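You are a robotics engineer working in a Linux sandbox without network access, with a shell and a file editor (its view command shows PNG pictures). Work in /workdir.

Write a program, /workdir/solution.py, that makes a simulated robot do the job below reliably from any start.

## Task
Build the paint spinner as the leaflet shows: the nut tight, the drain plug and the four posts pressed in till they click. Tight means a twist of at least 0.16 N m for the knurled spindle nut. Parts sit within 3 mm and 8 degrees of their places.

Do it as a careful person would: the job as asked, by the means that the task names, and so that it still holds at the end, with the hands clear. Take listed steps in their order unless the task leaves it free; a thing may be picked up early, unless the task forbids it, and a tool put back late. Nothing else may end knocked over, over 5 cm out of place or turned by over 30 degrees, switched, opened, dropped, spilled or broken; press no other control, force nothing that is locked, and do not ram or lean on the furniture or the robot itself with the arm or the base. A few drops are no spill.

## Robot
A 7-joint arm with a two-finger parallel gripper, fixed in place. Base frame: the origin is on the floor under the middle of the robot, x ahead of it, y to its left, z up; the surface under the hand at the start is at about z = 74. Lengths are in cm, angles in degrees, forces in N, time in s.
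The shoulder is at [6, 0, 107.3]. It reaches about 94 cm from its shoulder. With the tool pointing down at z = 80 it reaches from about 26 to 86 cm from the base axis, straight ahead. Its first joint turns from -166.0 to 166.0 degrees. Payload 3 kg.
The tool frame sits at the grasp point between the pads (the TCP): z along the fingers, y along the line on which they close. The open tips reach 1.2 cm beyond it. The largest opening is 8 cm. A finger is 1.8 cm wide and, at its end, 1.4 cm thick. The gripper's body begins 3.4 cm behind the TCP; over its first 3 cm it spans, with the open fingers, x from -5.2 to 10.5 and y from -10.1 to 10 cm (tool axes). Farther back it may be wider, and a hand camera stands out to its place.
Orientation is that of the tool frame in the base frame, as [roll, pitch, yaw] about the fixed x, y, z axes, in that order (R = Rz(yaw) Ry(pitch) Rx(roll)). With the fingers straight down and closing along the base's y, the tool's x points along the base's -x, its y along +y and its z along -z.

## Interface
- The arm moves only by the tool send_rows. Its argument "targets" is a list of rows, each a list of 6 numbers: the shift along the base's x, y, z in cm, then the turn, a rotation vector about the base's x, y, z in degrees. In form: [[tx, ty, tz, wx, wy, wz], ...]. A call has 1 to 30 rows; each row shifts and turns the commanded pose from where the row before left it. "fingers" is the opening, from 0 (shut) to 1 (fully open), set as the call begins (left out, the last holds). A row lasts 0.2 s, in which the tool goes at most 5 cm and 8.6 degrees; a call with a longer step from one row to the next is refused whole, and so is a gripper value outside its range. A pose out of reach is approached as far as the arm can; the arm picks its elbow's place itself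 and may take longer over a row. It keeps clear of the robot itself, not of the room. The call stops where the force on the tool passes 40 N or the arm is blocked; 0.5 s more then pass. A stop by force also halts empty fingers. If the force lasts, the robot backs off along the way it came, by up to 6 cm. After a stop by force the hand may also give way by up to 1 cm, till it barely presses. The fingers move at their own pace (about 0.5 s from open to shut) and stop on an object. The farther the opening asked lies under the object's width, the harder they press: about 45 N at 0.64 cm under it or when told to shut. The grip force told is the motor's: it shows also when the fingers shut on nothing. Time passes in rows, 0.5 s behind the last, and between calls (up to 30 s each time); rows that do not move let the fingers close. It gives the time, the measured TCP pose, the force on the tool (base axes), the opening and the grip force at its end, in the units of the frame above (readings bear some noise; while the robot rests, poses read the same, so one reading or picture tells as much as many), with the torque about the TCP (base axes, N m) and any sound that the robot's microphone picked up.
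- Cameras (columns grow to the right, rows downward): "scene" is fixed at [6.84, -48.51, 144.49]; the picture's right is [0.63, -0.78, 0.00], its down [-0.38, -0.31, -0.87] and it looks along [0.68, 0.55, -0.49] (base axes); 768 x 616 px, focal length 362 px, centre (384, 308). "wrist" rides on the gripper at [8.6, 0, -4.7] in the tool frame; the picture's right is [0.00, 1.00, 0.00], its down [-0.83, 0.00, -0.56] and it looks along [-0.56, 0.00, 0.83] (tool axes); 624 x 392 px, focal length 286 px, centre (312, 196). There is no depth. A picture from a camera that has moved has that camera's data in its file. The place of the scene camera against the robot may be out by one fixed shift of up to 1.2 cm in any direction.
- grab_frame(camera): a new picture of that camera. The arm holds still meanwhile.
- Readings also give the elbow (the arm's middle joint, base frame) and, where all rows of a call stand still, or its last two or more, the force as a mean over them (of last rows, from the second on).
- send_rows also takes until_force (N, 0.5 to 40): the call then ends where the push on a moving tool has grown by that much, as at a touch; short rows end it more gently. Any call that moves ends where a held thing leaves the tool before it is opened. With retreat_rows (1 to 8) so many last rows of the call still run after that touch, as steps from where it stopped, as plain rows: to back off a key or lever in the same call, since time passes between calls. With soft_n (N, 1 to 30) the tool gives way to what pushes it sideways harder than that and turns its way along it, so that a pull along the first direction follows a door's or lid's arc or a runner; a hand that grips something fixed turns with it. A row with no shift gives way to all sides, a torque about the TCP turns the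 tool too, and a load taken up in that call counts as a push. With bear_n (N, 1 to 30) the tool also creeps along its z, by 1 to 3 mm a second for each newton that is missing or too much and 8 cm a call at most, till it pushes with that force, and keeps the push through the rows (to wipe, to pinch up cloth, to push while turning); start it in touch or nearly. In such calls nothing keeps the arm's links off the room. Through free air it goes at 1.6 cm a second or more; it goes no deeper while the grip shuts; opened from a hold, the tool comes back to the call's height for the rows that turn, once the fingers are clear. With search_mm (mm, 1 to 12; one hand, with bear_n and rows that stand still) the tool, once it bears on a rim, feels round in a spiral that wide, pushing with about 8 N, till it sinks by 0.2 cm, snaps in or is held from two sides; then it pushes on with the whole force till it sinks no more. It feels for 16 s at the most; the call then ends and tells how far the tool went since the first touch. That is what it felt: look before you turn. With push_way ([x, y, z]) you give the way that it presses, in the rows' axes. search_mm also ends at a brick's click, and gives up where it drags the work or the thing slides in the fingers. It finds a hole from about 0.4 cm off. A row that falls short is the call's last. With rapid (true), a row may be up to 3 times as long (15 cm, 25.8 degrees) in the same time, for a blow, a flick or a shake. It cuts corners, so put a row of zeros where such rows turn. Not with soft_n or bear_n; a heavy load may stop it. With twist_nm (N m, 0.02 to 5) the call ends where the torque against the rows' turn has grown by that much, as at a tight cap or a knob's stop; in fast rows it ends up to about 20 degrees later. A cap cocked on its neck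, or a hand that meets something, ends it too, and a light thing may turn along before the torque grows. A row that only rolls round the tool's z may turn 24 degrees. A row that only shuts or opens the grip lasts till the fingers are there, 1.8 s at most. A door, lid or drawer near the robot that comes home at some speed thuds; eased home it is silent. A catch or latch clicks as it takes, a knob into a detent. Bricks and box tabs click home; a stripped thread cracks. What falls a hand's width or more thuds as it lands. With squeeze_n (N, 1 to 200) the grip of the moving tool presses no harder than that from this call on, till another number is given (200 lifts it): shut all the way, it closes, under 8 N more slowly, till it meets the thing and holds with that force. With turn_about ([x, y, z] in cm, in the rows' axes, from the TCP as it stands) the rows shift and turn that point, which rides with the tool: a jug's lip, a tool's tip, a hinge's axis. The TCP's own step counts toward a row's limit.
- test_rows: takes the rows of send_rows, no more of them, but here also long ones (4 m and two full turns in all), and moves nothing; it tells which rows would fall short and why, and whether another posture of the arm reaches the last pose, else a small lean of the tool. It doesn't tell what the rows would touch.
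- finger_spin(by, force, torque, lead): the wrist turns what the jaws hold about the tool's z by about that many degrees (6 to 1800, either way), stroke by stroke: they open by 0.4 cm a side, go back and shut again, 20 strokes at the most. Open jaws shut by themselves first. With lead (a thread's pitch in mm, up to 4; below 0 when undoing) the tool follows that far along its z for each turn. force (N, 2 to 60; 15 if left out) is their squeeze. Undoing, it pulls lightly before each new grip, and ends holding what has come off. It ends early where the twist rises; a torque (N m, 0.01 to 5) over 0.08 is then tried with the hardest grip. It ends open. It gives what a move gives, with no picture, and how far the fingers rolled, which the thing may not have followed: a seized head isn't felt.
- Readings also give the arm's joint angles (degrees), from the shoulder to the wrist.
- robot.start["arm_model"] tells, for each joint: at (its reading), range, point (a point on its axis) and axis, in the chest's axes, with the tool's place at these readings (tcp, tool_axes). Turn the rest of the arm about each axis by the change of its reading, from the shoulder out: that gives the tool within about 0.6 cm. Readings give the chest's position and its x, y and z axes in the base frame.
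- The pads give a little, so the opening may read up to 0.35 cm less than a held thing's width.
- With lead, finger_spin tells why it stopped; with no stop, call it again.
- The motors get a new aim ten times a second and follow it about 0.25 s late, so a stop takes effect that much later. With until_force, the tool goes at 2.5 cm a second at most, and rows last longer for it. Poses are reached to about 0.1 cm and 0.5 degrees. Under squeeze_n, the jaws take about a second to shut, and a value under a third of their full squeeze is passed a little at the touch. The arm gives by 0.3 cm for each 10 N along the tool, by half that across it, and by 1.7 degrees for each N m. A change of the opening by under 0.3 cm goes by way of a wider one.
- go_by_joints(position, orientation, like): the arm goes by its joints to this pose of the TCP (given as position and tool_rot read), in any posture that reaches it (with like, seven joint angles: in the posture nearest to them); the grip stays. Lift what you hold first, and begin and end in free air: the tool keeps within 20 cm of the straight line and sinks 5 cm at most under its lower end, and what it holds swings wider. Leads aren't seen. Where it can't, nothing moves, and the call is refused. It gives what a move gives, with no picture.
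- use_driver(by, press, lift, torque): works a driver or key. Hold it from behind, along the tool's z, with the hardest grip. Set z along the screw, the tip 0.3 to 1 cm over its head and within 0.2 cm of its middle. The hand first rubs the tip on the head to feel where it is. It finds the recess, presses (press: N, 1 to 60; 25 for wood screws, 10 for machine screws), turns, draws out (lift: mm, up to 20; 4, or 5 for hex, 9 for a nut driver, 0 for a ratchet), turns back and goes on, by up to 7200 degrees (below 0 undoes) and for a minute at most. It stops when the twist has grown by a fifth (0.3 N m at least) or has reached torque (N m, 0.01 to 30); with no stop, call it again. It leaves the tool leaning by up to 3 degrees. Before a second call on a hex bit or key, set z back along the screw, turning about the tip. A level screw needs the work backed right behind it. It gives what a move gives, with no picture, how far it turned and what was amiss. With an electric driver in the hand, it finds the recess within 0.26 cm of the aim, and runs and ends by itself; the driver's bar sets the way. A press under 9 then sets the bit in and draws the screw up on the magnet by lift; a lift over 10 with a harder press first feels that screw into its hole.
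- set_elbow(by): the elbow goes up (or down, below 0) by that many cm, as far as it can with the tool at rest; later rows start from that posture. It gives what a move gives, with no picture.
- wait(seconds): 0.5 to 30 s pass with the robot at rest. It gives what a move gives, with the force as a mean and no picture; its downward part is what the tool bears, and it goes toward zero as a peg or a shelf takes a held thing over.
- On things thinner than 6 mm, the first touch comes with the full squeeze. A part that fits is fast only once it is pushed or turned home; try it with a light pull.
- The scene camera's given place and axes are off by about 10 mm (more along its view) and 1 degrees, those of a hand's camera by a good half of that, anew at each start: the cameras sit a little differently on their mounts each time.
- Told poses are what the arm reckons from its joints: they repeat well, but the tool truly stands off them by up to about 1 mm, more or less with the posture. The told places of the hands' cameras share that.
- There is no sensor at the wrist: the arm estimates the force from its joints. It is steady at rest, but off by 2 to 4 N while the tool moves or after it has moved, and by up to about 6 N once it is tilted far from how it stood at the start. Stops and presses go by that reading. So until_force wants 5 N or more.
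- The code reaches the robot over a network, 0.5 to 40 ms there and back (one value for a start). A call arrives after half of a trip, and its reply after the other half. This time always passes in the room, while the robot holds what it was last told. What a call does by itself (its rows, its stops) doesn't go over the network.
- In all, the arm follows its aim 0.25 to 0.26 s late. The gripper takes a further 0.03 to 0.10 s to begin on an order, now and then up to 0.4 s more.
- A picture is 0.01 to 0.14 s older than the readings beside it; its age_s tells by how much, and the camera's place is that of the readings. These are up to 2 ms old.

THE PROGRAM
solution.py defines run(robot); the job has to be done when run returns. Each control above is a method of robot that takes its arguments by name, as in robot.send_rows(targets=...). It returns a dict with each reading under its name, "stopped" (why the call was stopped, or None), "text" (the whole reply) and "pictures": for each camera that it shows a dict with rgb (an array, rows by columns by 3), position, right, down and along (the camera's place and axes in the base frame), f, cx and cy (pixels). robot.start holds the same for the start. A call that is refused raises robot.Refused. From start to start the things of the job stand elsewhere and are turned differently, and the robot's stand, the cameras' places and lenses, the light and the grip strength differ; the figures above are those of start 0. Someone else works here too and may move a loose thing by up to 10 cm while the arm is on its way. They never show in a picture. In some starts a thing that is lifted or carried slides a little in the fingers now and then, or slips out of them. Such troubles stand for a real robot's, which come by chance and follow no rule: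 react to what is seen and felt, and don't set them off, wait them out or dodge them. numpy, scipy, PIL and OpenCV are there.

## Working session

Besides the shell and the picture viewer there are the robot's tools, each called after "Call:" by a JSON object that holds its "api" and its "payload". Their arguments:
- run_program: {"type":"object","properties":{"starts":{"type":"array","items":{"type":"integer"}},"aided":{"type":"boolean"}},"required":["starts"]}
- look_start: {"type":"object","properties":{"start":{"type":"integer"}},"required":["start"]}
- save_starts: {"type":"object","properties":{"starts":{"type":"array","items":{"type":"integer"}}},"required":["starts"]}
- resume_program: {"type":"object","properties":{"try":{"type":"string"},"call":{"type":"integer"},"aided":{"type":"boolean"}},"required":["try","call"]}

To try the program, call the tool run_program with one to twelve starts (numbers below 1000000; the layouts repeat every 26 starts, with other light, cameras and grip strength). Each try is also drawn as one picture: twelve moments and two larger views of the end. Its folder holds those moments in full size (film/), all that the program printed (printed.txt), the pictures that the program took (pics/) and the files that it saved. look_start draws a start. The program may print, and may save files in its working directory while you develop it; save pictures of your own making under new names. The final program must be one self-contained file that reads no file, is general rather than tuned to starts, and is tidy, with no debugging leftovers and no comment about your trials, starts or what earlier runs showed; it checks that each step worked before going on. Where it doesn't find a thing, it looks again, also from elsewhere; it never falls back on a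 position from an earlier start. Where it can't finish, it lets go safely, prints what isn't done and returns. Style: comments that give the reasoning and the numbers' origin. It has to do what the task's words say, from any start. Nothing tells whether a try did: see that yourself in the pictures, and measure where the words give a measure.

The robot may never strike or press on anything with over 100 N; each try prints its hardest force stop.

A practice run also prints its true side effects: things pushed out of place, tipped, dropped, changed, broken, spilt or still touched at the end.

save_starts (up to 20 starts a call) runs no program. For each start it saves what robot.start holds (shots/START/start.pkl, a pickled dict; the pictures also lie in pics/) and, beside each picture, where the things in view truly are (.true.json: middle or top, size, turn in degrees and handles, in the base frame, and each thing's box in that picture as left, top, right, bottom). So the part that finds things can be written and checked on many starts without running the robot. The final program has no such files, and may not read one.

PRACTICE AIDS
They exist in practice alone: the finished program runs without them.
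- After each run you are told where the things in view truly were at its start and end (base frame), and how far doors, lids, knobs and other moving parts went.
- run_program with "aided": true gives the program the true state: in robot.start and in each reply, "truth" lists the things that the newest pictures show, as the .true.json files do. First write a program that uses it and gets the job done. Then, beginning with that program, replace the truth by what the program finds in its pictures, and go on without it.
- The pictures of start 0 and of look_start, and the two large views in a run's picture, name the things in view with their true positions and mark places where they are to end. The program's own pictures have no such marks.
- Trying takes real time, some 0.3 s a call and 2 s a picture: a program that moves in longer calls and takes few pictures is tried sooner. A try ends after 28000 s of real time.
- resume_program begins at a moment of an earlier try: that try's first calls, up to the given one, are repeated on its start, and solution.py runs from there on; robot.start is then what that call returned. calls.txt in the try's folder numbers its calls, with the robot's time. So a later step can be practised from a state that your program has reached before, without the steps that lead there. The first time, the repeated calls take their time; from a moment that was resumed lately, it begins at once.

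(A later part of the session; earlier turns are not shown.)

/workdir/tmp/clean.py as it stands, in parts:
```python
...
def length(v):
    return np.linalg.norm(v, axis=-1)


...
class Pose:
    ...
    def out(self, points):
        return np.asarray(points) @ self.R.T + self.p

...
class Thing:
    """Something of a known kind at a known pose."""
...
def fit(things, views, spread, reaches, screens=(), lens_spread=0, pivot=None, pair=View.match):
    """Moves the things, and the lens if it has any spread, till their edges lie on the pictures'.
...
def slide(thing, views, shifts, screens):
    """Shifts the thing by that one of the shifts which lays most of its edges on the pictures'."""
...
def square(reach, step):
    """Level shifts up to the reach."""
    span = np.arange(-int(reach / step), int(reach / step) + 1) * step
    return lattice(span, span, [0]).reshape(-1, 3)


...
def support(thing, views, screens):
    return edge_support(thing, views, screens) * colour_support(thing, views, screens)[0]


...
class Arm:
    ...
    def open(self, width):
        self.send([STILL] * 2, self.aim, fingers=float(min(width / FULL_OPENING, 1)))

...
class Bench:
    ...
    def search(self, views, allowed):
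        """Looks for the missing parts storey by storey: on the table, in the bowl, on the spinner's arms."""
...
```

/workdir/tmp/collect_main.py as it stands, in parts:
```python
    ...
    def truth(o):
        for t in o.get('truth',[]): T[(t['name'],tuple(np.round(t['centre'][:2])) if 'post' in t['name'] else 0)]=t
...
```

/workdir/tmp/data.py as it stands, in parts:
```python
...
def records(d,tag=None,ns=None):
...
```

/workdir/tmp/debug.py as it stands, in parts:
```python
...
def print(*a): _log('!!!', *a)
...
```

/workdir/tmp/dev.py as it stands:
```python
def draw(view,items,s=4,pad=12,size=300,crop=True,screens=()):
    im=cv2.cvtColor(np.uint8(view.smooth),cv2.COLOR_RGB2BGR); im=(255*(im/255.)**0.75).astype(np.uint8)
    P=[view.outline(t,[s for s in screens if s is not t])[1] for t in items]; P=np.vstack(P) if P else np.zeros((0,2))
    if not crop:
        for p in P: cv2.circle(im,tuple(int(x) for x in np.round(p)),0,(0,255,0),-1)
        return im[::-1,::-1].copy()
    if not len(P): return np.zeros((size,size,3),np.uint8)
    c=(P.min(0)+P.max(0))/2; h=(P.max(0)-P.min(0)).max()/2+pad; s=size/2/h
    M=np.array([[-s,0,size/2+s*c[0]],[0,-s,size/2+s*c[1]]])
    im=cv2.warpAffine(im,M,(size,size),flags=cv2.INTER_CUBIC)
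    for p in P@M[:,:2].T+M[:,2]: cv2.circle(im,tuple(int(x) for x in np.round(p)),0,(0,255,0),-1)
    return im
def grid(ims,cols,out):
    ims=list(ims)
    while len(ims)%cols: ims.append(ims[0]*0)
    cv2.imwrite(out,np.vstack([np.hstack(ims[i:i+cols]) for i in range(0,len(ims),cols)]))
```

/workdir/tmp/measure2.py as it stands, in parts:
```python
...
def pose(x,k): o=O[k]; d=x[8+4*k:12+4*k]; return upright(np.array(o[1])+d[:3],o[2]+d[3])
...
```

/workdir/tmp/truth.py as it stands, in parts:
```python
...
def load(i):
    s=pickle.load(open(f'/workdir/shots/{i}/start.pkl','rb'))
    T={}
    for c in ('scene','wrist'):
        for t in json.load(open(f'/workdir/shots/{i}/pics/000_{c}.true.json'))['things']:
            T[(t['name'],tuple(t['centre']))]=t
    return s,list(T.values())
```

View /workdir/runs/044_start113/film.png

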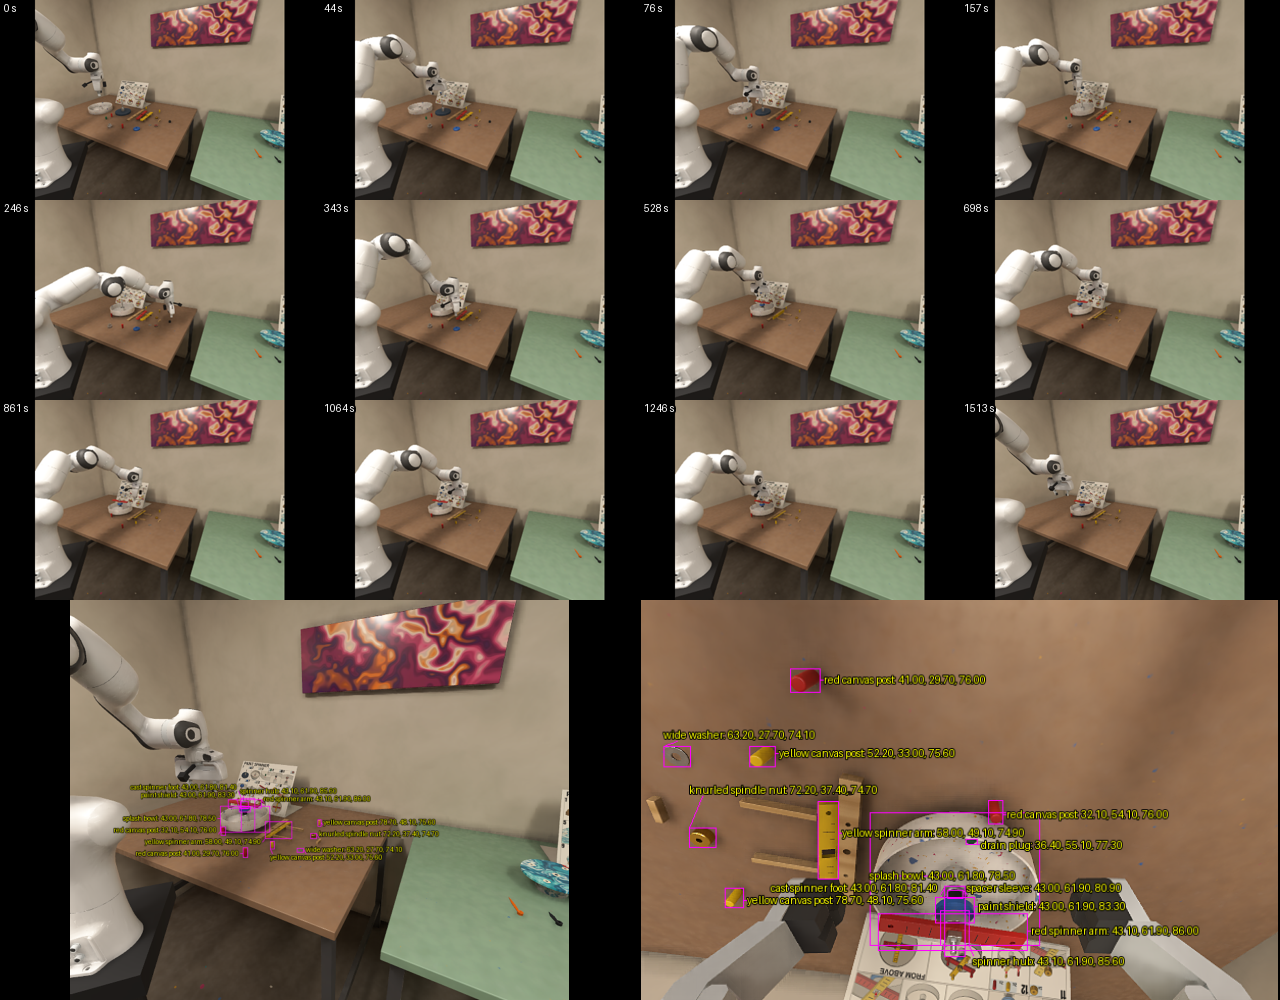

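```bash
cd /workdir && grep -E "until_force': 25" -B1 -A1 runs/044_start113/io.txt | head -8 | cut -c1-200; grep -hE "until_force': 25" runs/0[34]*/io.txt | cut -c1-175 | head -24; awk '$1>=225 && $1<=545' runs/044_start120/out.txt | grep -vE 'set_down' | sed 's/ \+/ /g' | cut -c1-125
```

```text
331 send_r {'targets': ([0.0, 0.0, 0.0, 0.0, 0.0, 0.0], 6), 'fingers': 0.0, 'squeeze_n': 27} -> 538.3 [43.14, 61.61, 88.72] [-180.0, 0.0, -118.6] F [-3.4, -0.4, 3.7] T [0.27, 0.0, 0.09] w 0.72 14.9 j 
332 send_r {'targets': ([-2.0, 3.46, 0.0, 0.0, 0.0, 0.0], 22), 'until_force': 25} -> 543.3 [41.53, 65.15, 88.76] [-179.9, 0.1, -118.4] F [4.7, 5.5, 2.7] T [0.31, -0.14, 0.07] w 0.72 20.9 j [58, 46, 5,
333 send_r {'targets': ([0.0, 0.0, 0.0, 0.0, 0.0, 0.0], 2), 'fingers': 0.5625} -> 544.8 [41.53, 65.15, 88.76] [180.0, 0.1, -118.4] F [-2.1, -0.2, 2.6] T [0.19, -0.24, 0.05] w 4.52 0.0 j [58, 46, 5, 76
--
348 send_r {'targets': ([0.0, 0.0, 0.0, 0.0, 0.0, 0.0], 6), 'fingers': 0.0, 'squeeze_n': 27} -> 569.8 [41.19, 64.54, 88.8] [-179.9, 0.0, -118.5] F [0.5, 0.5, 0.4] T [0.1, 0.13, 0.16] w 0.72 15.8 j [64
349 send_r {'targets': ([-0.03, 0.55, 0.0, 0.0, 0.0, 0.0], 8), 'until_force': 25} -> 571.9 [41.43, 65.18, 88.79] [-179.9, 0.2, -118.5] F [5.7, 4.3, 0.5] T [0.15, -0.27, 0.23] w 0.72 15.4 j [64, 46, -3
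350 send_r {'targets': ([0.0, 0.0, 0.0, 0.0, 0.0, 0.0], 2), 'fingers': 0.5625} -> 573.5 [41.43, 65.18, 88.79] [180.0, 0.2, -118.4] F [-1.1, 0.3, 1.5] T [0.0, -0.17, 0.2] w 4.52 0.0 j [63, 46, -3, 76, 
--
33 send_r {'targets': ([-2.0, 3.46, 0.0, 0.0, 0.0, 0.0], 17), 'until_force': 25} -> 486.9 [41.74, 64.62, 88.94] [-179.7, 0.0, -118.8] F [5.4, -9.8, 5.3] T [-0.02, 0.01, 0.03] 
50 send_r {'targets': ([-0.54, 0.67, 0.0, 0.0, 0.0, 0.0], 4), 'until_force': 25} -> 515.3 [41.59, 64.68, 88.8] [-179.9, -0.3, -118.6] F [5.2, -7.8, 1.3] T [-0.18, 0.11, 0.01] 
66 send_r {'targets': ([-0.47, 0.37, 0.0, 0.0, 0.0, 0.0], 3), 'until_force': 25} -> 541.3 [41.61, 64.73, 88.8] [-179.9, -0.2, -118.6] F [4.9, -4.8, 0.9] T [-0.17, -0.08, 0.14]
82 send_r {'targets': ([-0.49, 0.33, 0.0, 0.0, 0.0, 0.0], 3), 'until_force': 25} -> 567.0 [41.64, 64.79, 88.83] [-179.9, -0.1, -118.5] F [4.6, -5.9, 1.6] T [-0.06, -0.06, 0.07
330 send_r {'targets': ([1.53, -2.96, 0.0, 0.0, 0.0, 0.0], 14), 'until_force': 25} -> 1045.6 [42.7, 61.97, 88.89] [179.9, 0.2, -120.9] F [-5.2, 7.6, 2.5] T [-0.23, 0.04, 0.07]
346 send_r {'targets': ([0.3, -0.55, 0.0, 0.0, 0.0, 0.0], 3), 'until_force': 25} -> 1071.9 [42.78, 62.06, 88.78] [180.0, 0.4, -120.8] F [0.7, 12.6, 0.4] T [-0.3, 0.04, 0.11] w
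363 send_r {'targets': ([0.36, -0.48, 0.0, 0.0, 0.0, 0.0], 3), 'until_force': 25} -> 1098.5 [42.79, 62.07, 88.76] [180.0, 0.3, -120.9] F [0.4, 10.5, 1.7] T [-0.07, -0.05, 0.12
379 send_r {'targets': ([0.34, -0.49, 0.0, 0.0, 0.0, 0.0], 3), 'until_force': 25} -> 1124.5 [42.78, 62.09, 88.74] [-180.0, 0.2, -121.1] F [-1.7, 12.6, 0.5] T [-0.19, -0.16, 0.
396 send_r {'targets': ([0.35, -0.51, 0.0, 0.0, 0.0, 0.0], 3), 'until_force': 25} -> 1151.7 [42.8, 62.06, 88.78] [180.0, 0.2, -121.1] F [-2.2, 11.5, 2.0] T [-0.13, 0.02, 0.16]
412 send_r {'targets': ([0.34, -0.47, 0.0, 0.0, 0.0, 0.0], 3), 'until_force': 25} -> 1178.1 [42.79, 62.05, 88.76] [-180.0, 0.1, -120.9] F [-0.5, 13.6, 1.8] T [-0.32, -0.05, 0.
429 send_r {'targets': ([0.35, -0.47, 0.0, 0.0, 0.0, 0.0], 3), 'until_force': 25} -> 1204.9 [42.78, 62.07, 88.84] [180.0, 0.2, -120.9] F [-1.4, 12.6, 0.7] T [-0.27, -0.03, 0.0
445 send_r {'targets': ([0.35, -0.48, 0.0, 0.0, 0.0, 0.0], 3), 'until_force': 25} -> 1231.5 [42.76, 62.05, 88.79] [-180.0, 0.3, -121.0] F [-0.9, 11.1, 1.0] T [-0.22, 0.01, 0.0
461 send_r {'targets': ([0.38, -0.47, 0.0, 0.0, 0.0, 0.0], 3), 'until_force': 25} -> 1257.7 [42.74, 62.06, 88.74] [-180.0, -0.1, -121.0] F [0.1, 9.7, -0.6] T [-0.34, 0.23, 0.0
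477 send_r {'targets': ([0.4, -0.48, 0.0, 0.0, 0.0, 0.0], 3), 'until_force': 25} -> 1284.1 [42.75, 62.1, 88.78] [179.9, -0.1, -121.1] F [-1.3, 7.8, 1.0] T [-0.11, 0.01, -0.04]
493 send_r {'targets': ([0.38, -0.51, 0.0, 0.0, 0.0, 0.0], 3), 'until_force': 25} -> 1310.3 [42.76, 62.14, 88.78] [-180.0, 0.4, -121.0] F [-0.3, 11.8, 2.3] T [-0.22, 0.0, 0.13
509 send_r {'targets': ([0.37, -0.55, 0.0, 0.0, 0.0, 0.0], 3), 'until_force': 25} -> 1336.2 [42.7, 62.05, 88.74] [-180.0, 0.3, -121.4] F [0.8, 10.2, -0.1] T [-0.16, 0.05, 0.12
526 send_r {'targets': ([0.44, -0.47, 0.0, 0.0, 0.0, 0.0], 3), 'until_force': 25} -> 1362.7 [42.66, 62.05, 88.8] [-180.0, 0.1, -121.3] F [-2.1, 9.5, 1.2] T [-0.18, 0.13, 0.04]
542 send_r {'targets': ([0.48, -0.47, 0.0, 0.0, 0.0, 0.0], 3), 'until_force': 25} -> 1389.3 [42.65, 62.05, 88.77] [-180.0, 0.0, -121.4] F [-4.2, 6.8, 2.4] T [-0.13, 0.08, 0.18
558 send_r {'targets': ([0.48, -0.46, 0.0, 0.0, 0.0, 0.0], 3), 'until_force': 25} -> 1415.2 [42.68, 62.1, 88.73] [-180.0, 0.0, -121.4] F [-3.2, 8.4, 0.8] T [-0.04, 0.01, 0.05]
575 send_r {'targets': ([0.46, -0.52, 0.0, 0.0, 0.0, 0.0], 3), 'until_force': 25} -> 1442.2 [42.7, 62.12, 88.76] [179.9, 0.2, -121.4] F [-2.1, 11.7, 0.6] T [-0.23, 0.04, 0.09]
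591 send_r {'targets': ([0.44, -0.54, 0.0, 0.0, 0.0, 0.0], 3), 'until_force': 25} -> 1468.8 [42.67, 62.11, 88.75] [180.0, 0.3, -121.4] F [-2.3, 10.6, 0.5] T [-0.09, -0.08, -0.
607 send_r {'targets': ([0.47, -0.53, 0.0, 0.0, 0.0, 0.0], 3), 'until_force': 25} -> 1494.9 [42.64, 62.05, 88.74] [-180.0, 0.3, -121.6] F [-1.6, 11.5, 2.5] T [-0.14, 0.02, 0.0
624 send_r {'targets': ([0.49, -0.46, 0.0, 0.0, 0.0, 0.0], 3), 'until_force': 25} -> 1521.8 [42.63, 62.03, 88.76] [179.9, 0.1, -121.5] F [-4.8, 11.1, 2.0] T [-0.04, 0.06, 0.06
640 send_r {'targets': ([0.51, -0.45, 0.0, 0.0, 0.0, 0.0], 3), 'until_force': 25} -> 1548.0 [42.61, 62.01, 88.77] [179.9, 0.1, -121.6] F [-5.8, 10.0, 0.6] T [-0.12, 0.04, 0.01
 230 ~ send_rows [52.53, -54.96, 81.54] F [-1.5, -0.8, -0.5] w 0.0 stopped in row 10: the held thing left the tool; the comma
 230 LOSE check_hold bearing true [42.2, -67.3, 74.5] err [10.33 12.34 6.19] tilt 0/0
 230 !!! Setback: the bearing slipped out of the fingers.
 237 mount bearing 1
 237 seek bearing
 252 !!! Setback: the bearing is no longer where it was.
 261 mount bearing 2
 261 seek bearing
 276 inspected bearing true [48.1, -61.0, 75.5] err [ 0.08 0.07 -1. ] tilt 0/116
 276 shift bearing
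 276 shift yellow arm
 276 pick yellow arm cost 0.2 lean 0/0 play 0.9 at [ 41.48 -56.74 76.8 ]
 279 confirm support 0.54 yellow arm true [41.3, -56.9, 75.8] err [0.06 0.09 0.05] tilt 0/0 yaw 1
 304 inspected yellow arm true [72.6, -4.2, 74.4] err [-0.03 -0.02 0.01] tilt 1/0 yaw 0
 304 pick bearing cost 3.7 lean 0/0 play 0.5 at [ 48.35 -61.4 75.35]
 310 confirm support 0.32 bearing true [48.6, -60.5, 75.5] err [-0.4 -0.49 -1. ] tilt 0/90
 310 LOSE confirm bearing true [48.6, -60.5, 75.5] err [-0.42 -0.43 -1. ] tilt 0/90
 310 !!! Setback: the bearing has moved.
 318 mount bearing 3
 318 seek bearing
 333 inspected bearing true [48.6, -60.5, 75.5] err [-0.01 0.01 0.07] tilt 88/90
 333 shift bearing
 333 shift red arm
 333 pick red arm cost 0.0 lean 0/0 play 1.8 at [ 44.25 -51.98 76.79]
 336 confirm support 0.88 red arm true [44.3, -52.0, 75.8] err [-0.09 0.01 0.05] tilt 0/0 yaw 0
 358 inspected red arm true [12.6, -54.7, 74.4] err [-0.03 -0.03 -0.02] tilt 0/0 yaw -0
 358 shift bearing
 358 shift yellow post
 358 pick yellow post cost 0.1 lean 2/2 play 1.8 at [ 55.85 -61.11 76.6 ]
 366 confirm support 0.86 yellow post true [55.9, -61.1, 75.6] err [ 0.07 -0.07 0.05] tilt 0/0
 381 ~ send_rows [21.03, -48.59, 76.66] F [-2.2, -0.5, -0.3] w 1.4 stopped in row 14: the force on the tool changed by as muc
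 392 inspected yellow post true [21.0, -48.6, 75.6] err [-0.04 0.03 0.05] tilt 0/0
 392 shift bearing
 392 shift red post
 392 pick red post cost 1.7 lean 25/38 play 0.9 at [ 48.21 -52.27 75.9 ]
 397 confirm support 0.32 red post true [49.1, -51.9, 74.8] err [-0.09 0.16 0.55] tilt 63/90
 397 LOSE confirm red post true [49.1, -51.9, 74.8] err [-0.03 0.35 0.55] tilt 63/90
 397 !!! Setback: the red post has moved.
 405 mount bearing 4
 413 inspected bearing true [48.6, -60.5, 75.5] err [-0.05 0.01 0.09] tilt 87/90
 413 shift bearing
 413 nudge bearing
 420 LOSE find_again bearing true [48.6, -60.5, 75.5] err [-0.05 0.01 0.09] tilt 87/90
 420 seek bearing
 436 inspected bearing true [52.5, -61.1, 75.4] err [-0.03 0.11 0.13] tilt 91/90
 436 pick bearing cost 2.6 lean 40/49 play 1.8 at [ 52.18 -61.03 75.87]
 442 confirm support 0.65 bearing true [52.5, -61.1, 75.4] err [-0.02 0.14 0.13] tilt 91/90
 457 grip: held bearing true [62.5, -35.7, 89.9] err [-1.05 -0.32 0.14] tilt 0/1
 458 ~ send_rows [61.2, -36.17, 89.72] F [-1.3, -0.7, -1.9] w 2.8 stopped in row 6: the force on the tool changed by as much 
 460 ~ send_rows [61.08, -36.05, 89.72] F [-1.3, -1.2, -0.9] w 2.8 stopped in row 5: the force on the tool changed by as much
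 462 ~ send_rows [61.16, -36.36, 89.73] F [-2.6, -0.3, -0.6] w 2.8 stopped in row 5: the force on the tool changed by as much
 464 ~ send_rows [61.28, -36.03, 89.65] F [-1.5, -0.5, -0.7] w 2.8 stopped in row 5: the force on the tool changed by as much
 467 ~ send_rows [60.92, -36.21, 89.69] F [-2.3, 0.4, -0.5] w 2.8 stopped in row 5: the force on the tool changed by as much 
 469 ~ send_rows [61.36, -36.23, 89.58] F [-3.0, 0.9, -1.5] w 2.8 stopped in row 6: the force on the tool changed by as much 
 471 ~ send_rows [61.14, -35.92, 89.59] F [-3.1, -0.2, 0.7] w 2.8 stopped in row 5: the force on the tool changed by as much 
 473 ~ send_rows [61.01, -36.4, 89.65] F [-3.3, 1.0, -0.2] w 2.8 stopped in row 4: the force on the tool changed by as much a
 475 ~ send_rows [61.42, -36.1, 89.53] F [-2.6, -0.1, -0.6] w 2.8 stopped in row 5: the force on the tool changed by as much 
 477 ~ send_rows [60.97, -36.08, 89.63] F [-2.2, -1.3, -0.1] w 2.8 stopped in row 4: the force on the tool changed by as much
 479 ~ send_rows [61.29, -36.39, 89.55] F [-1.8, -0.8, -0.4] w 2.8 stopped in row 5: the force on the tool changed by as much
 481 ~ send_rows [61.22, -35.83, 89.5] F [-2.6, 0.5, -0.6] w 2.8 stopped in row 5: the force on the tool changed by as much a
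 483 ~ send_rows [60.88, -36.3, 89.59] F [-2.7, 0.8, -0.6] w 2.8 stopped in row 4: the force on the tool changed by as much a
 485 ~ send_rows [61.5, -36.24, 89.41] F [-2.0, -0.4, -0.9] w 2.8 stopped in row 5: the force on the tool changed by as much 
 487 ~ send_rows [61.04, -35.83, 89.53] F [-1.7, 0.7, 0.3] w 2.8 stopped in row 4: the force on the tool changed by as much a
 489 ~ send_rows [61.04, -36.59, 89.63] F [-0.8, 0.8, 1.2] w 2.8 stopped in row 4: the force on the tool changed by as much a
 491 ~ send_rows [61.5, -35.93, 89.31] F [-0.7, -0.1, -1.1] w 2.8 stopped in row 6: the force on the tool changed by as much 
 493 ~ send_rows [60.77, -36.15, 89.56] F [-0.9, 0.1, -0.4] w 2.8 stopped in row 4: the force on the tool changed by as much 
 496 ~ send_rows [61.5, -36.49, 89.34] F [-1.4, 0.4, -1.0] w 2.8 stopped in row 6: the force on the tool changed by as much a
 498 ~ send_rows [61.14, -35.71, 89.3] F [-2.7, 0.7, -0.8] w 2.8 stopped in row 5: the force on the tool changed by as much a
 500 ~ send_rows [60.88, -36.4, 89.47] F [-2.5, 1.7, 0.5] w 2.8 stopped in row 4: the force on the tool changed by as much as
 510 sits support 0.40 bearing true [63.0, -35.6, 81.5] err [-1.53 -0.4 0.72] tilt 0/73
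 510 !!! SITS NOT bearing true [63.0, -35.6, 81.5] err [-1.53 -0.4 0.72] tilt 0/73 | foot [ 61.49 -36.04]
 510 !!! Setback: the bearing does not sit at its place.
 518 mount bearing 5
 524 sits support 0.50 bearing true [63.0, -35.6, 81.5] err [-1.55 -0.45 0.38] tilt 0/73
 524 !!! SITS NOT bearing true [63.0, -35.6, 81.5] err [-1.55 -0.45 0.38] tilt 0/73 | foot [ 61.49 -36.04]
 524 seek bearing
 542 inspected bearing true [63.0, -35.6, 81.5] err [-0.64 -0.21 -4.56] tilt 0/73
 542 shift bearing
 542 nudge bearing
 542 !!! Setback: the fingers can't get at the bearing.
```

```bash
cd /workdir && awk '$1>=60 && $1<=200' runs/044_start117/out.txt | grep -vE 'set_down' | sed 's/ \+/ /g' | cut -c1-125 | head -44
```

```text
 73 lens [ 0.3 -0. -0.19 0.3 -0.74 -0.22] missing [] cpu 32
 73 foot true [43.1, 61.5, 81.4] err [0.02 0. 0.05] tilt 0/0
 73 yellow arm true [72.2, 44.3, 74.4] err [-0.16 0.01 0.2 ] tilt 5/0 yaw 0
 73 sleeve true [67.5, 48.0, 74.7] err [-24.49 13.95 1.93] tilt 0/0
 73 nut true [54.1, 32.5, 74.7] err [-0.07 -0.04 0.07] tilt 178/0
 73 red post true [64.9, 26.5, 76.0] err [-12.38 26.89 0.05] tilt 0/0
 73 make_room 0
 73 bring_out red post
 73 shift red post
 73 pick red post cost 0.0 lean 0/0 play 1.8 at [52.52 53.39 77.3 ]
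 77 confirm support 0.91 red post true [52.5, 53.4, 76.0] err [ 0.05 -0.05 0.05] tilt 0/0
 100 inspected red post true [18.6, 52.2, 76.0] err [-0.02 0.04 -0.08] tilt 0/0
 100 bring_out sleeve
 100 foot now foot true [43.1, 61.5, 81.4] err [0.02 0. 0.05] tilt 0/0
 100 shift sleeve
 100 nudge sleeve
 100 !!! Setback: the fingers can't get at the sleeve.
 100 make_room 1
 114 inspected sleeve true [67.5, 48.0, 74.7] err [-23.84 13.45 1.93] tilt 0/0
 114 bring_out sleeve
 114 foot now foot true [43.1, 61.5, 81.4] err [0.02 0. 0.05] tilt 0/0
 114 shift sleeve
 114 nudge sleeve
 114 !!! Setback: the fingers can't get at the sleeve.
 114 make_room 2
 127 inspected sleeve true [67.5, 48.0, 74.7] err [-24.12 14.08 1.93] tilt 0/0
 127 bring_out sleeve
 127 foot now foot true [43.1, 61.5, 81.4] err [0.02 0. 0.05] tilt 0/0
 127 shift sleeve
 127 nudge sleeve
 127 !!! Setback: the fingers can't get at the sleeve.
 127 make_room 3
 140 inspected sleeve true [67.5, 48.0, 74.7] err [-23.77 13.27 1.93] tilt 0/0
 140 bring_out sleeve
 140 foot now foot true [43.1, 61.5, 81.4] err [0.02 0. 0.05] tilt 0/0
 140 shift sleeve
 140 nudge sleeve
 140 !!! Setback: the fingers can't get at the sleeve.
 140 make_room 4
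 153 !!! Setback: the sleeve is no longer where it was.
 153 make_room 5
 153 seek sleeve
```

```bash
cd /workdir && grep -H 'grip: held' runs/0[2-4]*/out.txt | python -c "
import sys,re,numpy as np
n=0
for l in sys.stdin:
    e=np.array(re.search(r'err \[(.*?)\]',l)[1].split(),float); t=re.search(r'tilt (\d+)/(\d+)',l); n+=1
    if (np.linalg.norm(e)>0.35 or 6<int(t[2])<174) and 'bowl' not in l: print(re.sub(' +',' ',l[5:].replace('/out.txt','')).strip()[:110])
print(n)"; sed -n 1,100p src/d_fit.py | grep -nE 'def |class '; sed -n '/def mask_fingers/,/^Match/p' src/d_fit.py
```

```text
020_start4: 239 grip: held plug true [59.7, 17.9, 84.4] err [-0.1 -0.11 -7.15] tilt 0/2 | seen-held (tool) [-0
020_start7: 517 grip: held washer true [69.1, 27.9, 87.5] err [-0.1 -0.01 0.06] tilt 0/171 | seen-held (tool) 
022_start6: 272 grip: held bearing true [69.0, 23.0, 89.6] err [-0.08 0.08 0.39] tilt 0/1
023_start28: 371 grip: held yellow arm true [68.8, 18.0, 89.6] err [0.09 0. 0.35] tilt 0/0 yaw 0
023_start41: 264 grip: held plug true [64.5, 23.2, 78.1] err [-0.03 0. 0.35] tilt 0/0
023_start41: 394 grip: held red arm true [74.0, 23.0, 89.5] err [-0.04 -0.06 0.41] tilt 0/0 yaw -0
023_start41: 466 grip: held nut true [74.0, 23.0, 89.9] err [-0.1 -0.05 0.36] tilt 0/0
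023_start42: 504 grip: held red post true [56.2, -41.9, 89.0] err [-0.18 0.18 -0.02] tilt 0/19
032_start30: 306 grip: held shield true [68.8, 18.0, 89.5] err [ 0.25 -0. 0.67] tilt 0/9
036_start48: 67 grip: held shield true [69.8, 8.6, 90.4] err [-0.94 -0.51 -0.23] tilt 0/3
039_start53: 534 grip: held red arm true [45.2, 64.8, 89.7] err [-0.1 0.17 0.13] tilt 1/40 yaw -9
044_start106: 564 grip: held yellow post true [77.0, 18.4, 89.9] err [-0.06 -0.17 -0.52] tilt 0/4
044_start120: 457 grip: held bearing true [62.5, -35.7, 89.9] err [-1.05 -0.32 0.14] tilt 0/1
784
8:def tints(rgb):
14:class Lens:
17:    def __init__(self):
20:    def set(self, values):
23:    def balance(self, views):
31:class View:
34:    def __init__(self, picture, lens, opening):
44:    def camera(self):
47:    def pixels(self, points):
51:    def mask(self, bodies):
62:    def mask_fingers(self):
68:    def shows(self, points):
75:    def sees(self, points, screens):
86:    def colours(self):
    def mask_fingers(self):
        tool = self.told @ MOUNT.inverse()
        finger = np.array([(x, self.opening / 2 + y, z) for x in (-1, 1)
                           for y, z in ((0, 1.15), (1.5, 1.15), (0, -3), (2.6, -3))])
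        self.fingers = self.mask([tool.out(finger * [1, side, 1]) for side in (-1, 1)])

    def shows(self, points):
        """Which points lie in the picture and not behind a finger, and their rows and columns."""
        pixels = self.pixels(points)
        seen = np.all((pixels > 4) & (pixels < self.size - 5), -1)
        column, row = np.moveaxis((pixels * seen[..., None] + 0.5).astype(int), -1, 0)
        return seen & ~self.fingers[row, column], (row, column)

    def sees(self, points, screens):
        """Which points it shows with none of the screening things before them."""
        seen, eye = self.shows(points)[0], self.camera.p
        middle = points.mean(0) if len(points) else eye
        way, spread = unit(middle - eye), length(points - middle).max(initial=0)
        for screen in screens:
            if seen.any() and length(np.cross(screen.centre - eye, way)) < screen.shape.ball + spread:
                seen[seen] = ~screen.shape.hides(screen.pose.into(points[seen]), screen.pose.into(eye))
        return seen

    def colours(self):
        """Each pixel's colour. The limits lie between the materials' measured tints, less the table's."""
        warm, yellow, light = (a - b for a, b in zip(tints(self.smooth), self.lens.table_tint))
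        brown, plain = warm + yellow, abs(warm - yellow) < 0.22
        rules = {
            RED: (warm - yellow > 0.22) & (light > -1.5),
            YELLOW: (yellow > 0.45) & (warm > -0.3) & (light > -1.5),
            GREEN: (warm < -0.6) & (yellow > -0.1),
            BLUE: brown < -1.08,
            SLATE: (brown < -0.6) & plain,
            BLACK: (brown < -0.12) & (light < -0.5) | (light < -1.5),
            GREY: (brown < -0.22) & plain,
            WOOD: (yellow - warm > 0.07) & (brown > -0.1),
            BARE: plain,
        }
        return np.select(list(rules.values()), list(rules)).astype(np.uint16)

    def unexplained(self, things):
        """The colours, with those pixels marked KNOWN that the given things account for."""
        colours = self.colours.copy()
        for thing in things:
            covered = self.mask([thing.pose.out(corners) for corners in thing.shape.corners])
            colours[covered & (colours & thing.shape.colours > 0)] = KNOWN
        return colours

    def slopes(self):
        """The products xx, xy and yy of the colours' slopes, in the measure of contrast."""
        x, y = (cv2.Sobel(self.smooth, -1, *order, scale=1.5 / 8) for order in ((1, 0), (0, 1)))
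        level = cv2.blur(self.smooth.mean(2), (7, 7)) + 25
        return np.dstack([np.sum(a * b, 2) / level ** 2 for a, b in ((x, x), (x, y), (y, y))])

    def contrast(self, pixels, normals, offsets):
        """How sharply the colour changes across the normals, as a share of the brightness."""
        ahead, behind = (
            cv2.remap(self.smooth, np.float32(pixels[:, None] + normals[:, None] * (offsets + step)[:, None]),
                      None, cv2.INTER_LINEAR, borderMode=cv2.BORDER_REPLICATE) for step in (0.75, -0.75))
        return length(ahead - behind) / ((ahead + behind).mean((1, 2))[:, None] / 2 + 25)

    def outline(self, thing, screens):
        """The thing's visible edge points (own frame), their pixels, normals and weights."""
        points, tangents, weights = thing.shape.outline(thing.pose.into(self.camera.p))
        seen = self.sees(thing.pose.out(points), screens)
        points, tangents, weights = points[seen], tangents[seen], weights[seen]
        pixels = self.pixels(thing.pose.out(points))
        along = unit(self.pixels(thing.pose.out(points + 0.01 * tangents)) - pixels)
        return points, pixels, along[:, ::-1] * [1, -1], weights

    def match(self, thing, reach, screens):
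        """Pairs the thing's edge points with the picture's edges within reach (pixels)."""
        points, pixels, normals, weights = self.outline(thing, screens)
        if not len(points):
            return Match(points, pixels, normals, weights, weights)
        offsets = np.arange(-reach - 0.5, reach + 0.6, 0.5)
        c = self.contrast(pixels, normals, offsets)
        left, mid, right = c[:, :-2], c[:, 1:-1], c[:, 2:]
        clear = np.clip((mid - FAINT_EDGE) / (CLEAR_EDGE - FAINT_EDGE), 0, 1) * (mid >= left) * (mid > right)
        merit = clear * (1 + mid) * np.exp(-(offsets[1:-1] / reach) ** 2)
        row, best = np.arange(len(points)), merit.argmax(1)
        left, mid, right = left[row, best], mid[row, best], right[row, best]
        fine = np.clip(0.25 * (right - left) / np.maximum(2 * mid - left - right, 1e-6), -0.25, 0.25)
        found = pixels + normals * (offsets[best + 1] + fine)[:, None]
        return Match(points, found, normals, weights, clear[row, best])

    def match_patch(self, thing, *_):
        """Pairs the bounds of the thing's main body with those of the largest patch of its colour.

        That is rough, but right however far off the thing or the lens is thought to be.
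        """
        patch = cv2.morphologyEx(np.uint8(self.colours == thing.shape.colour), cv2.MORPH_OPEN, np.ones((5, 5)))
        contours = cv2.findContours(patch, cv2.RETR_EXTERNAL, cv2.CHAIN_APPROX_SIMPLE)[0]
        border = max(contours, key=cv2.contourArea, default=np.zeros((1, 1, 2), int))[:, 0]
        corners, normals = thing.shape.corners[0], ring(1, 24)[:, :2]
        points = corners[(self.pixels(thing.pose.out(corners)) @ normals.T).argmax(0)]
        found = border[(border @ normals.T).argmax(0)]
        return Match(points, found, normals, np.ones(24), np.all((found > 2) & (found < self.size - 3), 1))


# ---------------------------------------------------------------- fitting shapes to pictures

Match = collections.namedtuple("Match", "points found normals weights clear")
```

```bash
cd /workdir && cat > tmp/inhand.py <<'E'
exec(open('tmp/data.py').read())
out=[]
for d in sorted(sum((glob.glob('/workdir/runs/'+g) for g in sys.argv[2:]),[])):
  for r in records(d,'put_in'):
    if not r.held or r.held=='bowl' or r.tags[0]!='put_in' or not r.truth or r.held not in r.truth: continue
    part=r.held and Thing(r.held.kind if isinstance(r.held,Thing) else r.held)
E
cat > tmp/inhand.py <<'E'
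exec(open('tmp/data.py').read())
out=[]
for d in sorted(sum((glob.glob('/workdir/runs/'+g) for g in sys.argv[2:]),[])):
  for r in records(d,'put_in'):
    if not r.held or r.held.kind=='bowl' or not r.truth or r.held.kind not in r.truth: continue
    part=r.held; q=min(r.truth[part.kind],key=lambda q:length(part.centre-q['centre']))
    seen=copy.copy(part); v=[r.view]; tool=r.tool; sc=r.built
    near=copy.copy(part); fit([near],v,(0.1,0.1,0.1,1,3,1),(4,3,2),sc,pivot=tool); s0=support(near,v,sc)
    slide(seen,v,square(1.3,0.05)@tool.R[:,[0,2,1]].T,sc)
    fit([seen],v,(0.3,0.1,0.3,1,10,1),(6,4,3,2),sc,pivot=tool); s1=support(seen,v,sc)
    out.append((d[14:],r.n,part.kind,s0,s1,seen.centre-part.centre,q['centre']-part.centre,seen.pose.tilt,q['tilt']))
pickle.dump(out,open(sys.argv[1],'wb'))
E
export OMP_NUM_THREADS=1; (python tmp/inhand.py tmp/ih1.pkl '044*' '036*' '039*' & python tmp/inhand.py tmp/ih2.pkl '032*' '023*' ; wait); cat > tmp/q.py <<'E'
import pickle,numpy as np,collections
np.set_printoptions(precision=2,suppress=True)
O=pickle.load(open('tmp/ih1.pkl','rb'))+pickle.load(open('tmp/ih2.pkl','rb')); K=collections.defaultdict(list)
for o in O: K[o[2]].append(o)
for k,L in K.items():
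    print(k,len(L),'s0',np.percentile([o[3] for o in L],(2,10,50)),'s1',np.percentile([o[4] for o in L],(2,10,50)),'lat err',np.percentile([np.linalg.norm((o[5]-o[6])[:2]) for o in L],(50,90,100)))
for o in O:
    if np.linalg.norm(o[6])>0.35 or 6<o[8]<174 or (np.linalg.norm(o[5][:2])>0.4 and o[4]>o[3]+0.1): print(o[0],o[1],o[2],'%.2f %.2f'%o[3:5],o[5],o[6],round(o[7]),o[8])
E
python tmp/q.py
```

```text
shield 38 s0 [0.3  0.72 0.82] s1 [0.66 0.73 0.82] lat err [0.07 0.13 0.19]
plug 39 s0 [0.15 0.26 0.72] s1 [0.23 0.57 0.73] lat err [0.71 1.22 1.29]
sleeve 39 s0 [0.73 0.83 0.88] s1 [0.79 0.84 0.88] lat err [0.11 0.2  0.24]
bearing 39 s0 [0.45 0.84 0.89] s1 [0.8  0.85 0.9 ] lat err [0.08 0.12 0.18]
hub 36 s0 [0.67 0.74 0.79] s1 [0.73 0.75 0.81] lat err [0.08 0.16 0.23]
red arm 38 s0 [0.31 0.61 0.79] s1 [0.49 0.73 0.81] lat err [0.09 0.16 0.52]
yellow arm 31 s0 [0.51 0.67 0.77] s1 [0.66 0.73 0.78] lat err [0.07 0.13 0.33]
washer 29 s0 [0.23 0.62 0.84] s1 [0.65 0.8  0.85] lat err [0.13 0.35 1.35]
nut 30 s0 [0.39 0.76 0.79] s1 [0.75 0.77 0.79] lat err [0.12 0.21 0.55]
red post 64 s0 [0.46 0.64 0.72] s1 [0.57 0.69 0.75] lat err [0.19 0.29 0.9 ]
yellow post 56 s0 [0.32 0.5  0.68] s1 [0.6  0.62 0.71] lat err [0.22 0.35 0.49]
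036_start48 67 shield 0.24 0.52 [0.89 0.7  0.13] [0.94 0.51 0.23] 3 3
039_start53 534 red arm 0.03 0.11 [-0.   -0.06 -0.95] [ 0.1  -0.17 -0.13] 2 40
039_start57 316 plug 0.59 0.75 [ 0.79 -0.98 -0.78] [ 0.02 -0.02  0.02] 5 2
044_start106 564 yellow post 0.44 0.68 [0.11 0.21 0.09] [0.06 0.17 0.52] 0 4
044_start111 443 washer 0.30 0.65 [-0.52  0.06  0.32] [ 0.17 -0.21  0.03] 0 2
044_start115 139 plug 0.19 0.30 [ 1.27  0.06 -0.63] [-0.   -0.06 -0.01] 1 0
044_start116 225 plug 0.34 0.45 [ 1.12 -0.09 -0.8 ] [ 0.01  0.   -0.11] 5 0
044_start120 457 bearing 0.47 0.80 [ 1.1   0.35 -0.2 ] [ 1.05  0.32 -0.14] 1 1
023_start28 371 yellow arm 0.52 0.78 [-0.13 -0.03 -0.28] [-0.09 -0.   -0.35] 1 0
023_start30 178 plug 0.56 0.69 [ 0.7   0.04 -0.64] [-0.01  0.04 -0.08] 4 0
023_start41 264 plug 0.21 0.73 [ 0.97 -0.02 -1.12] [ 0.03 -0.   -0.35] 1 0
023_start41 394 red arm 0.45 0.73 [ 0.01 -0.07 -0.44] [ 0.04  0.06 -0.41] 1 0
023_start41 466 nut 0.17 0.76 [ 0.02 -0.04 -0.34] [ 0.1   0.05 -0.36] 2 0
023_start42 504 red post 0.78 0.78 [ 0.11 -0.01  0.05] [ 0.18 -0.18  0.02] 2 19
032_start30 306 shield 0.32 0.89 [-0.14 -0.06 -0.62] [-0.25  0.   -0.67] 8 9
032_start43 211 plug 0.55 0.69 [ 0.81  0.02 -0.53] [-0.02 -0.04 -0.03] 1 1
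032_start49 179 plug 0.62 0.72 [-0.63 -0.05  0.4 ] [ 0.03 -0.02 -0.04] 2 0
032_start51 650 washer 0.13 0.91 [-0.25 -0.39  0.02] [-0.04 -0.12 -0.12] 0 0
```

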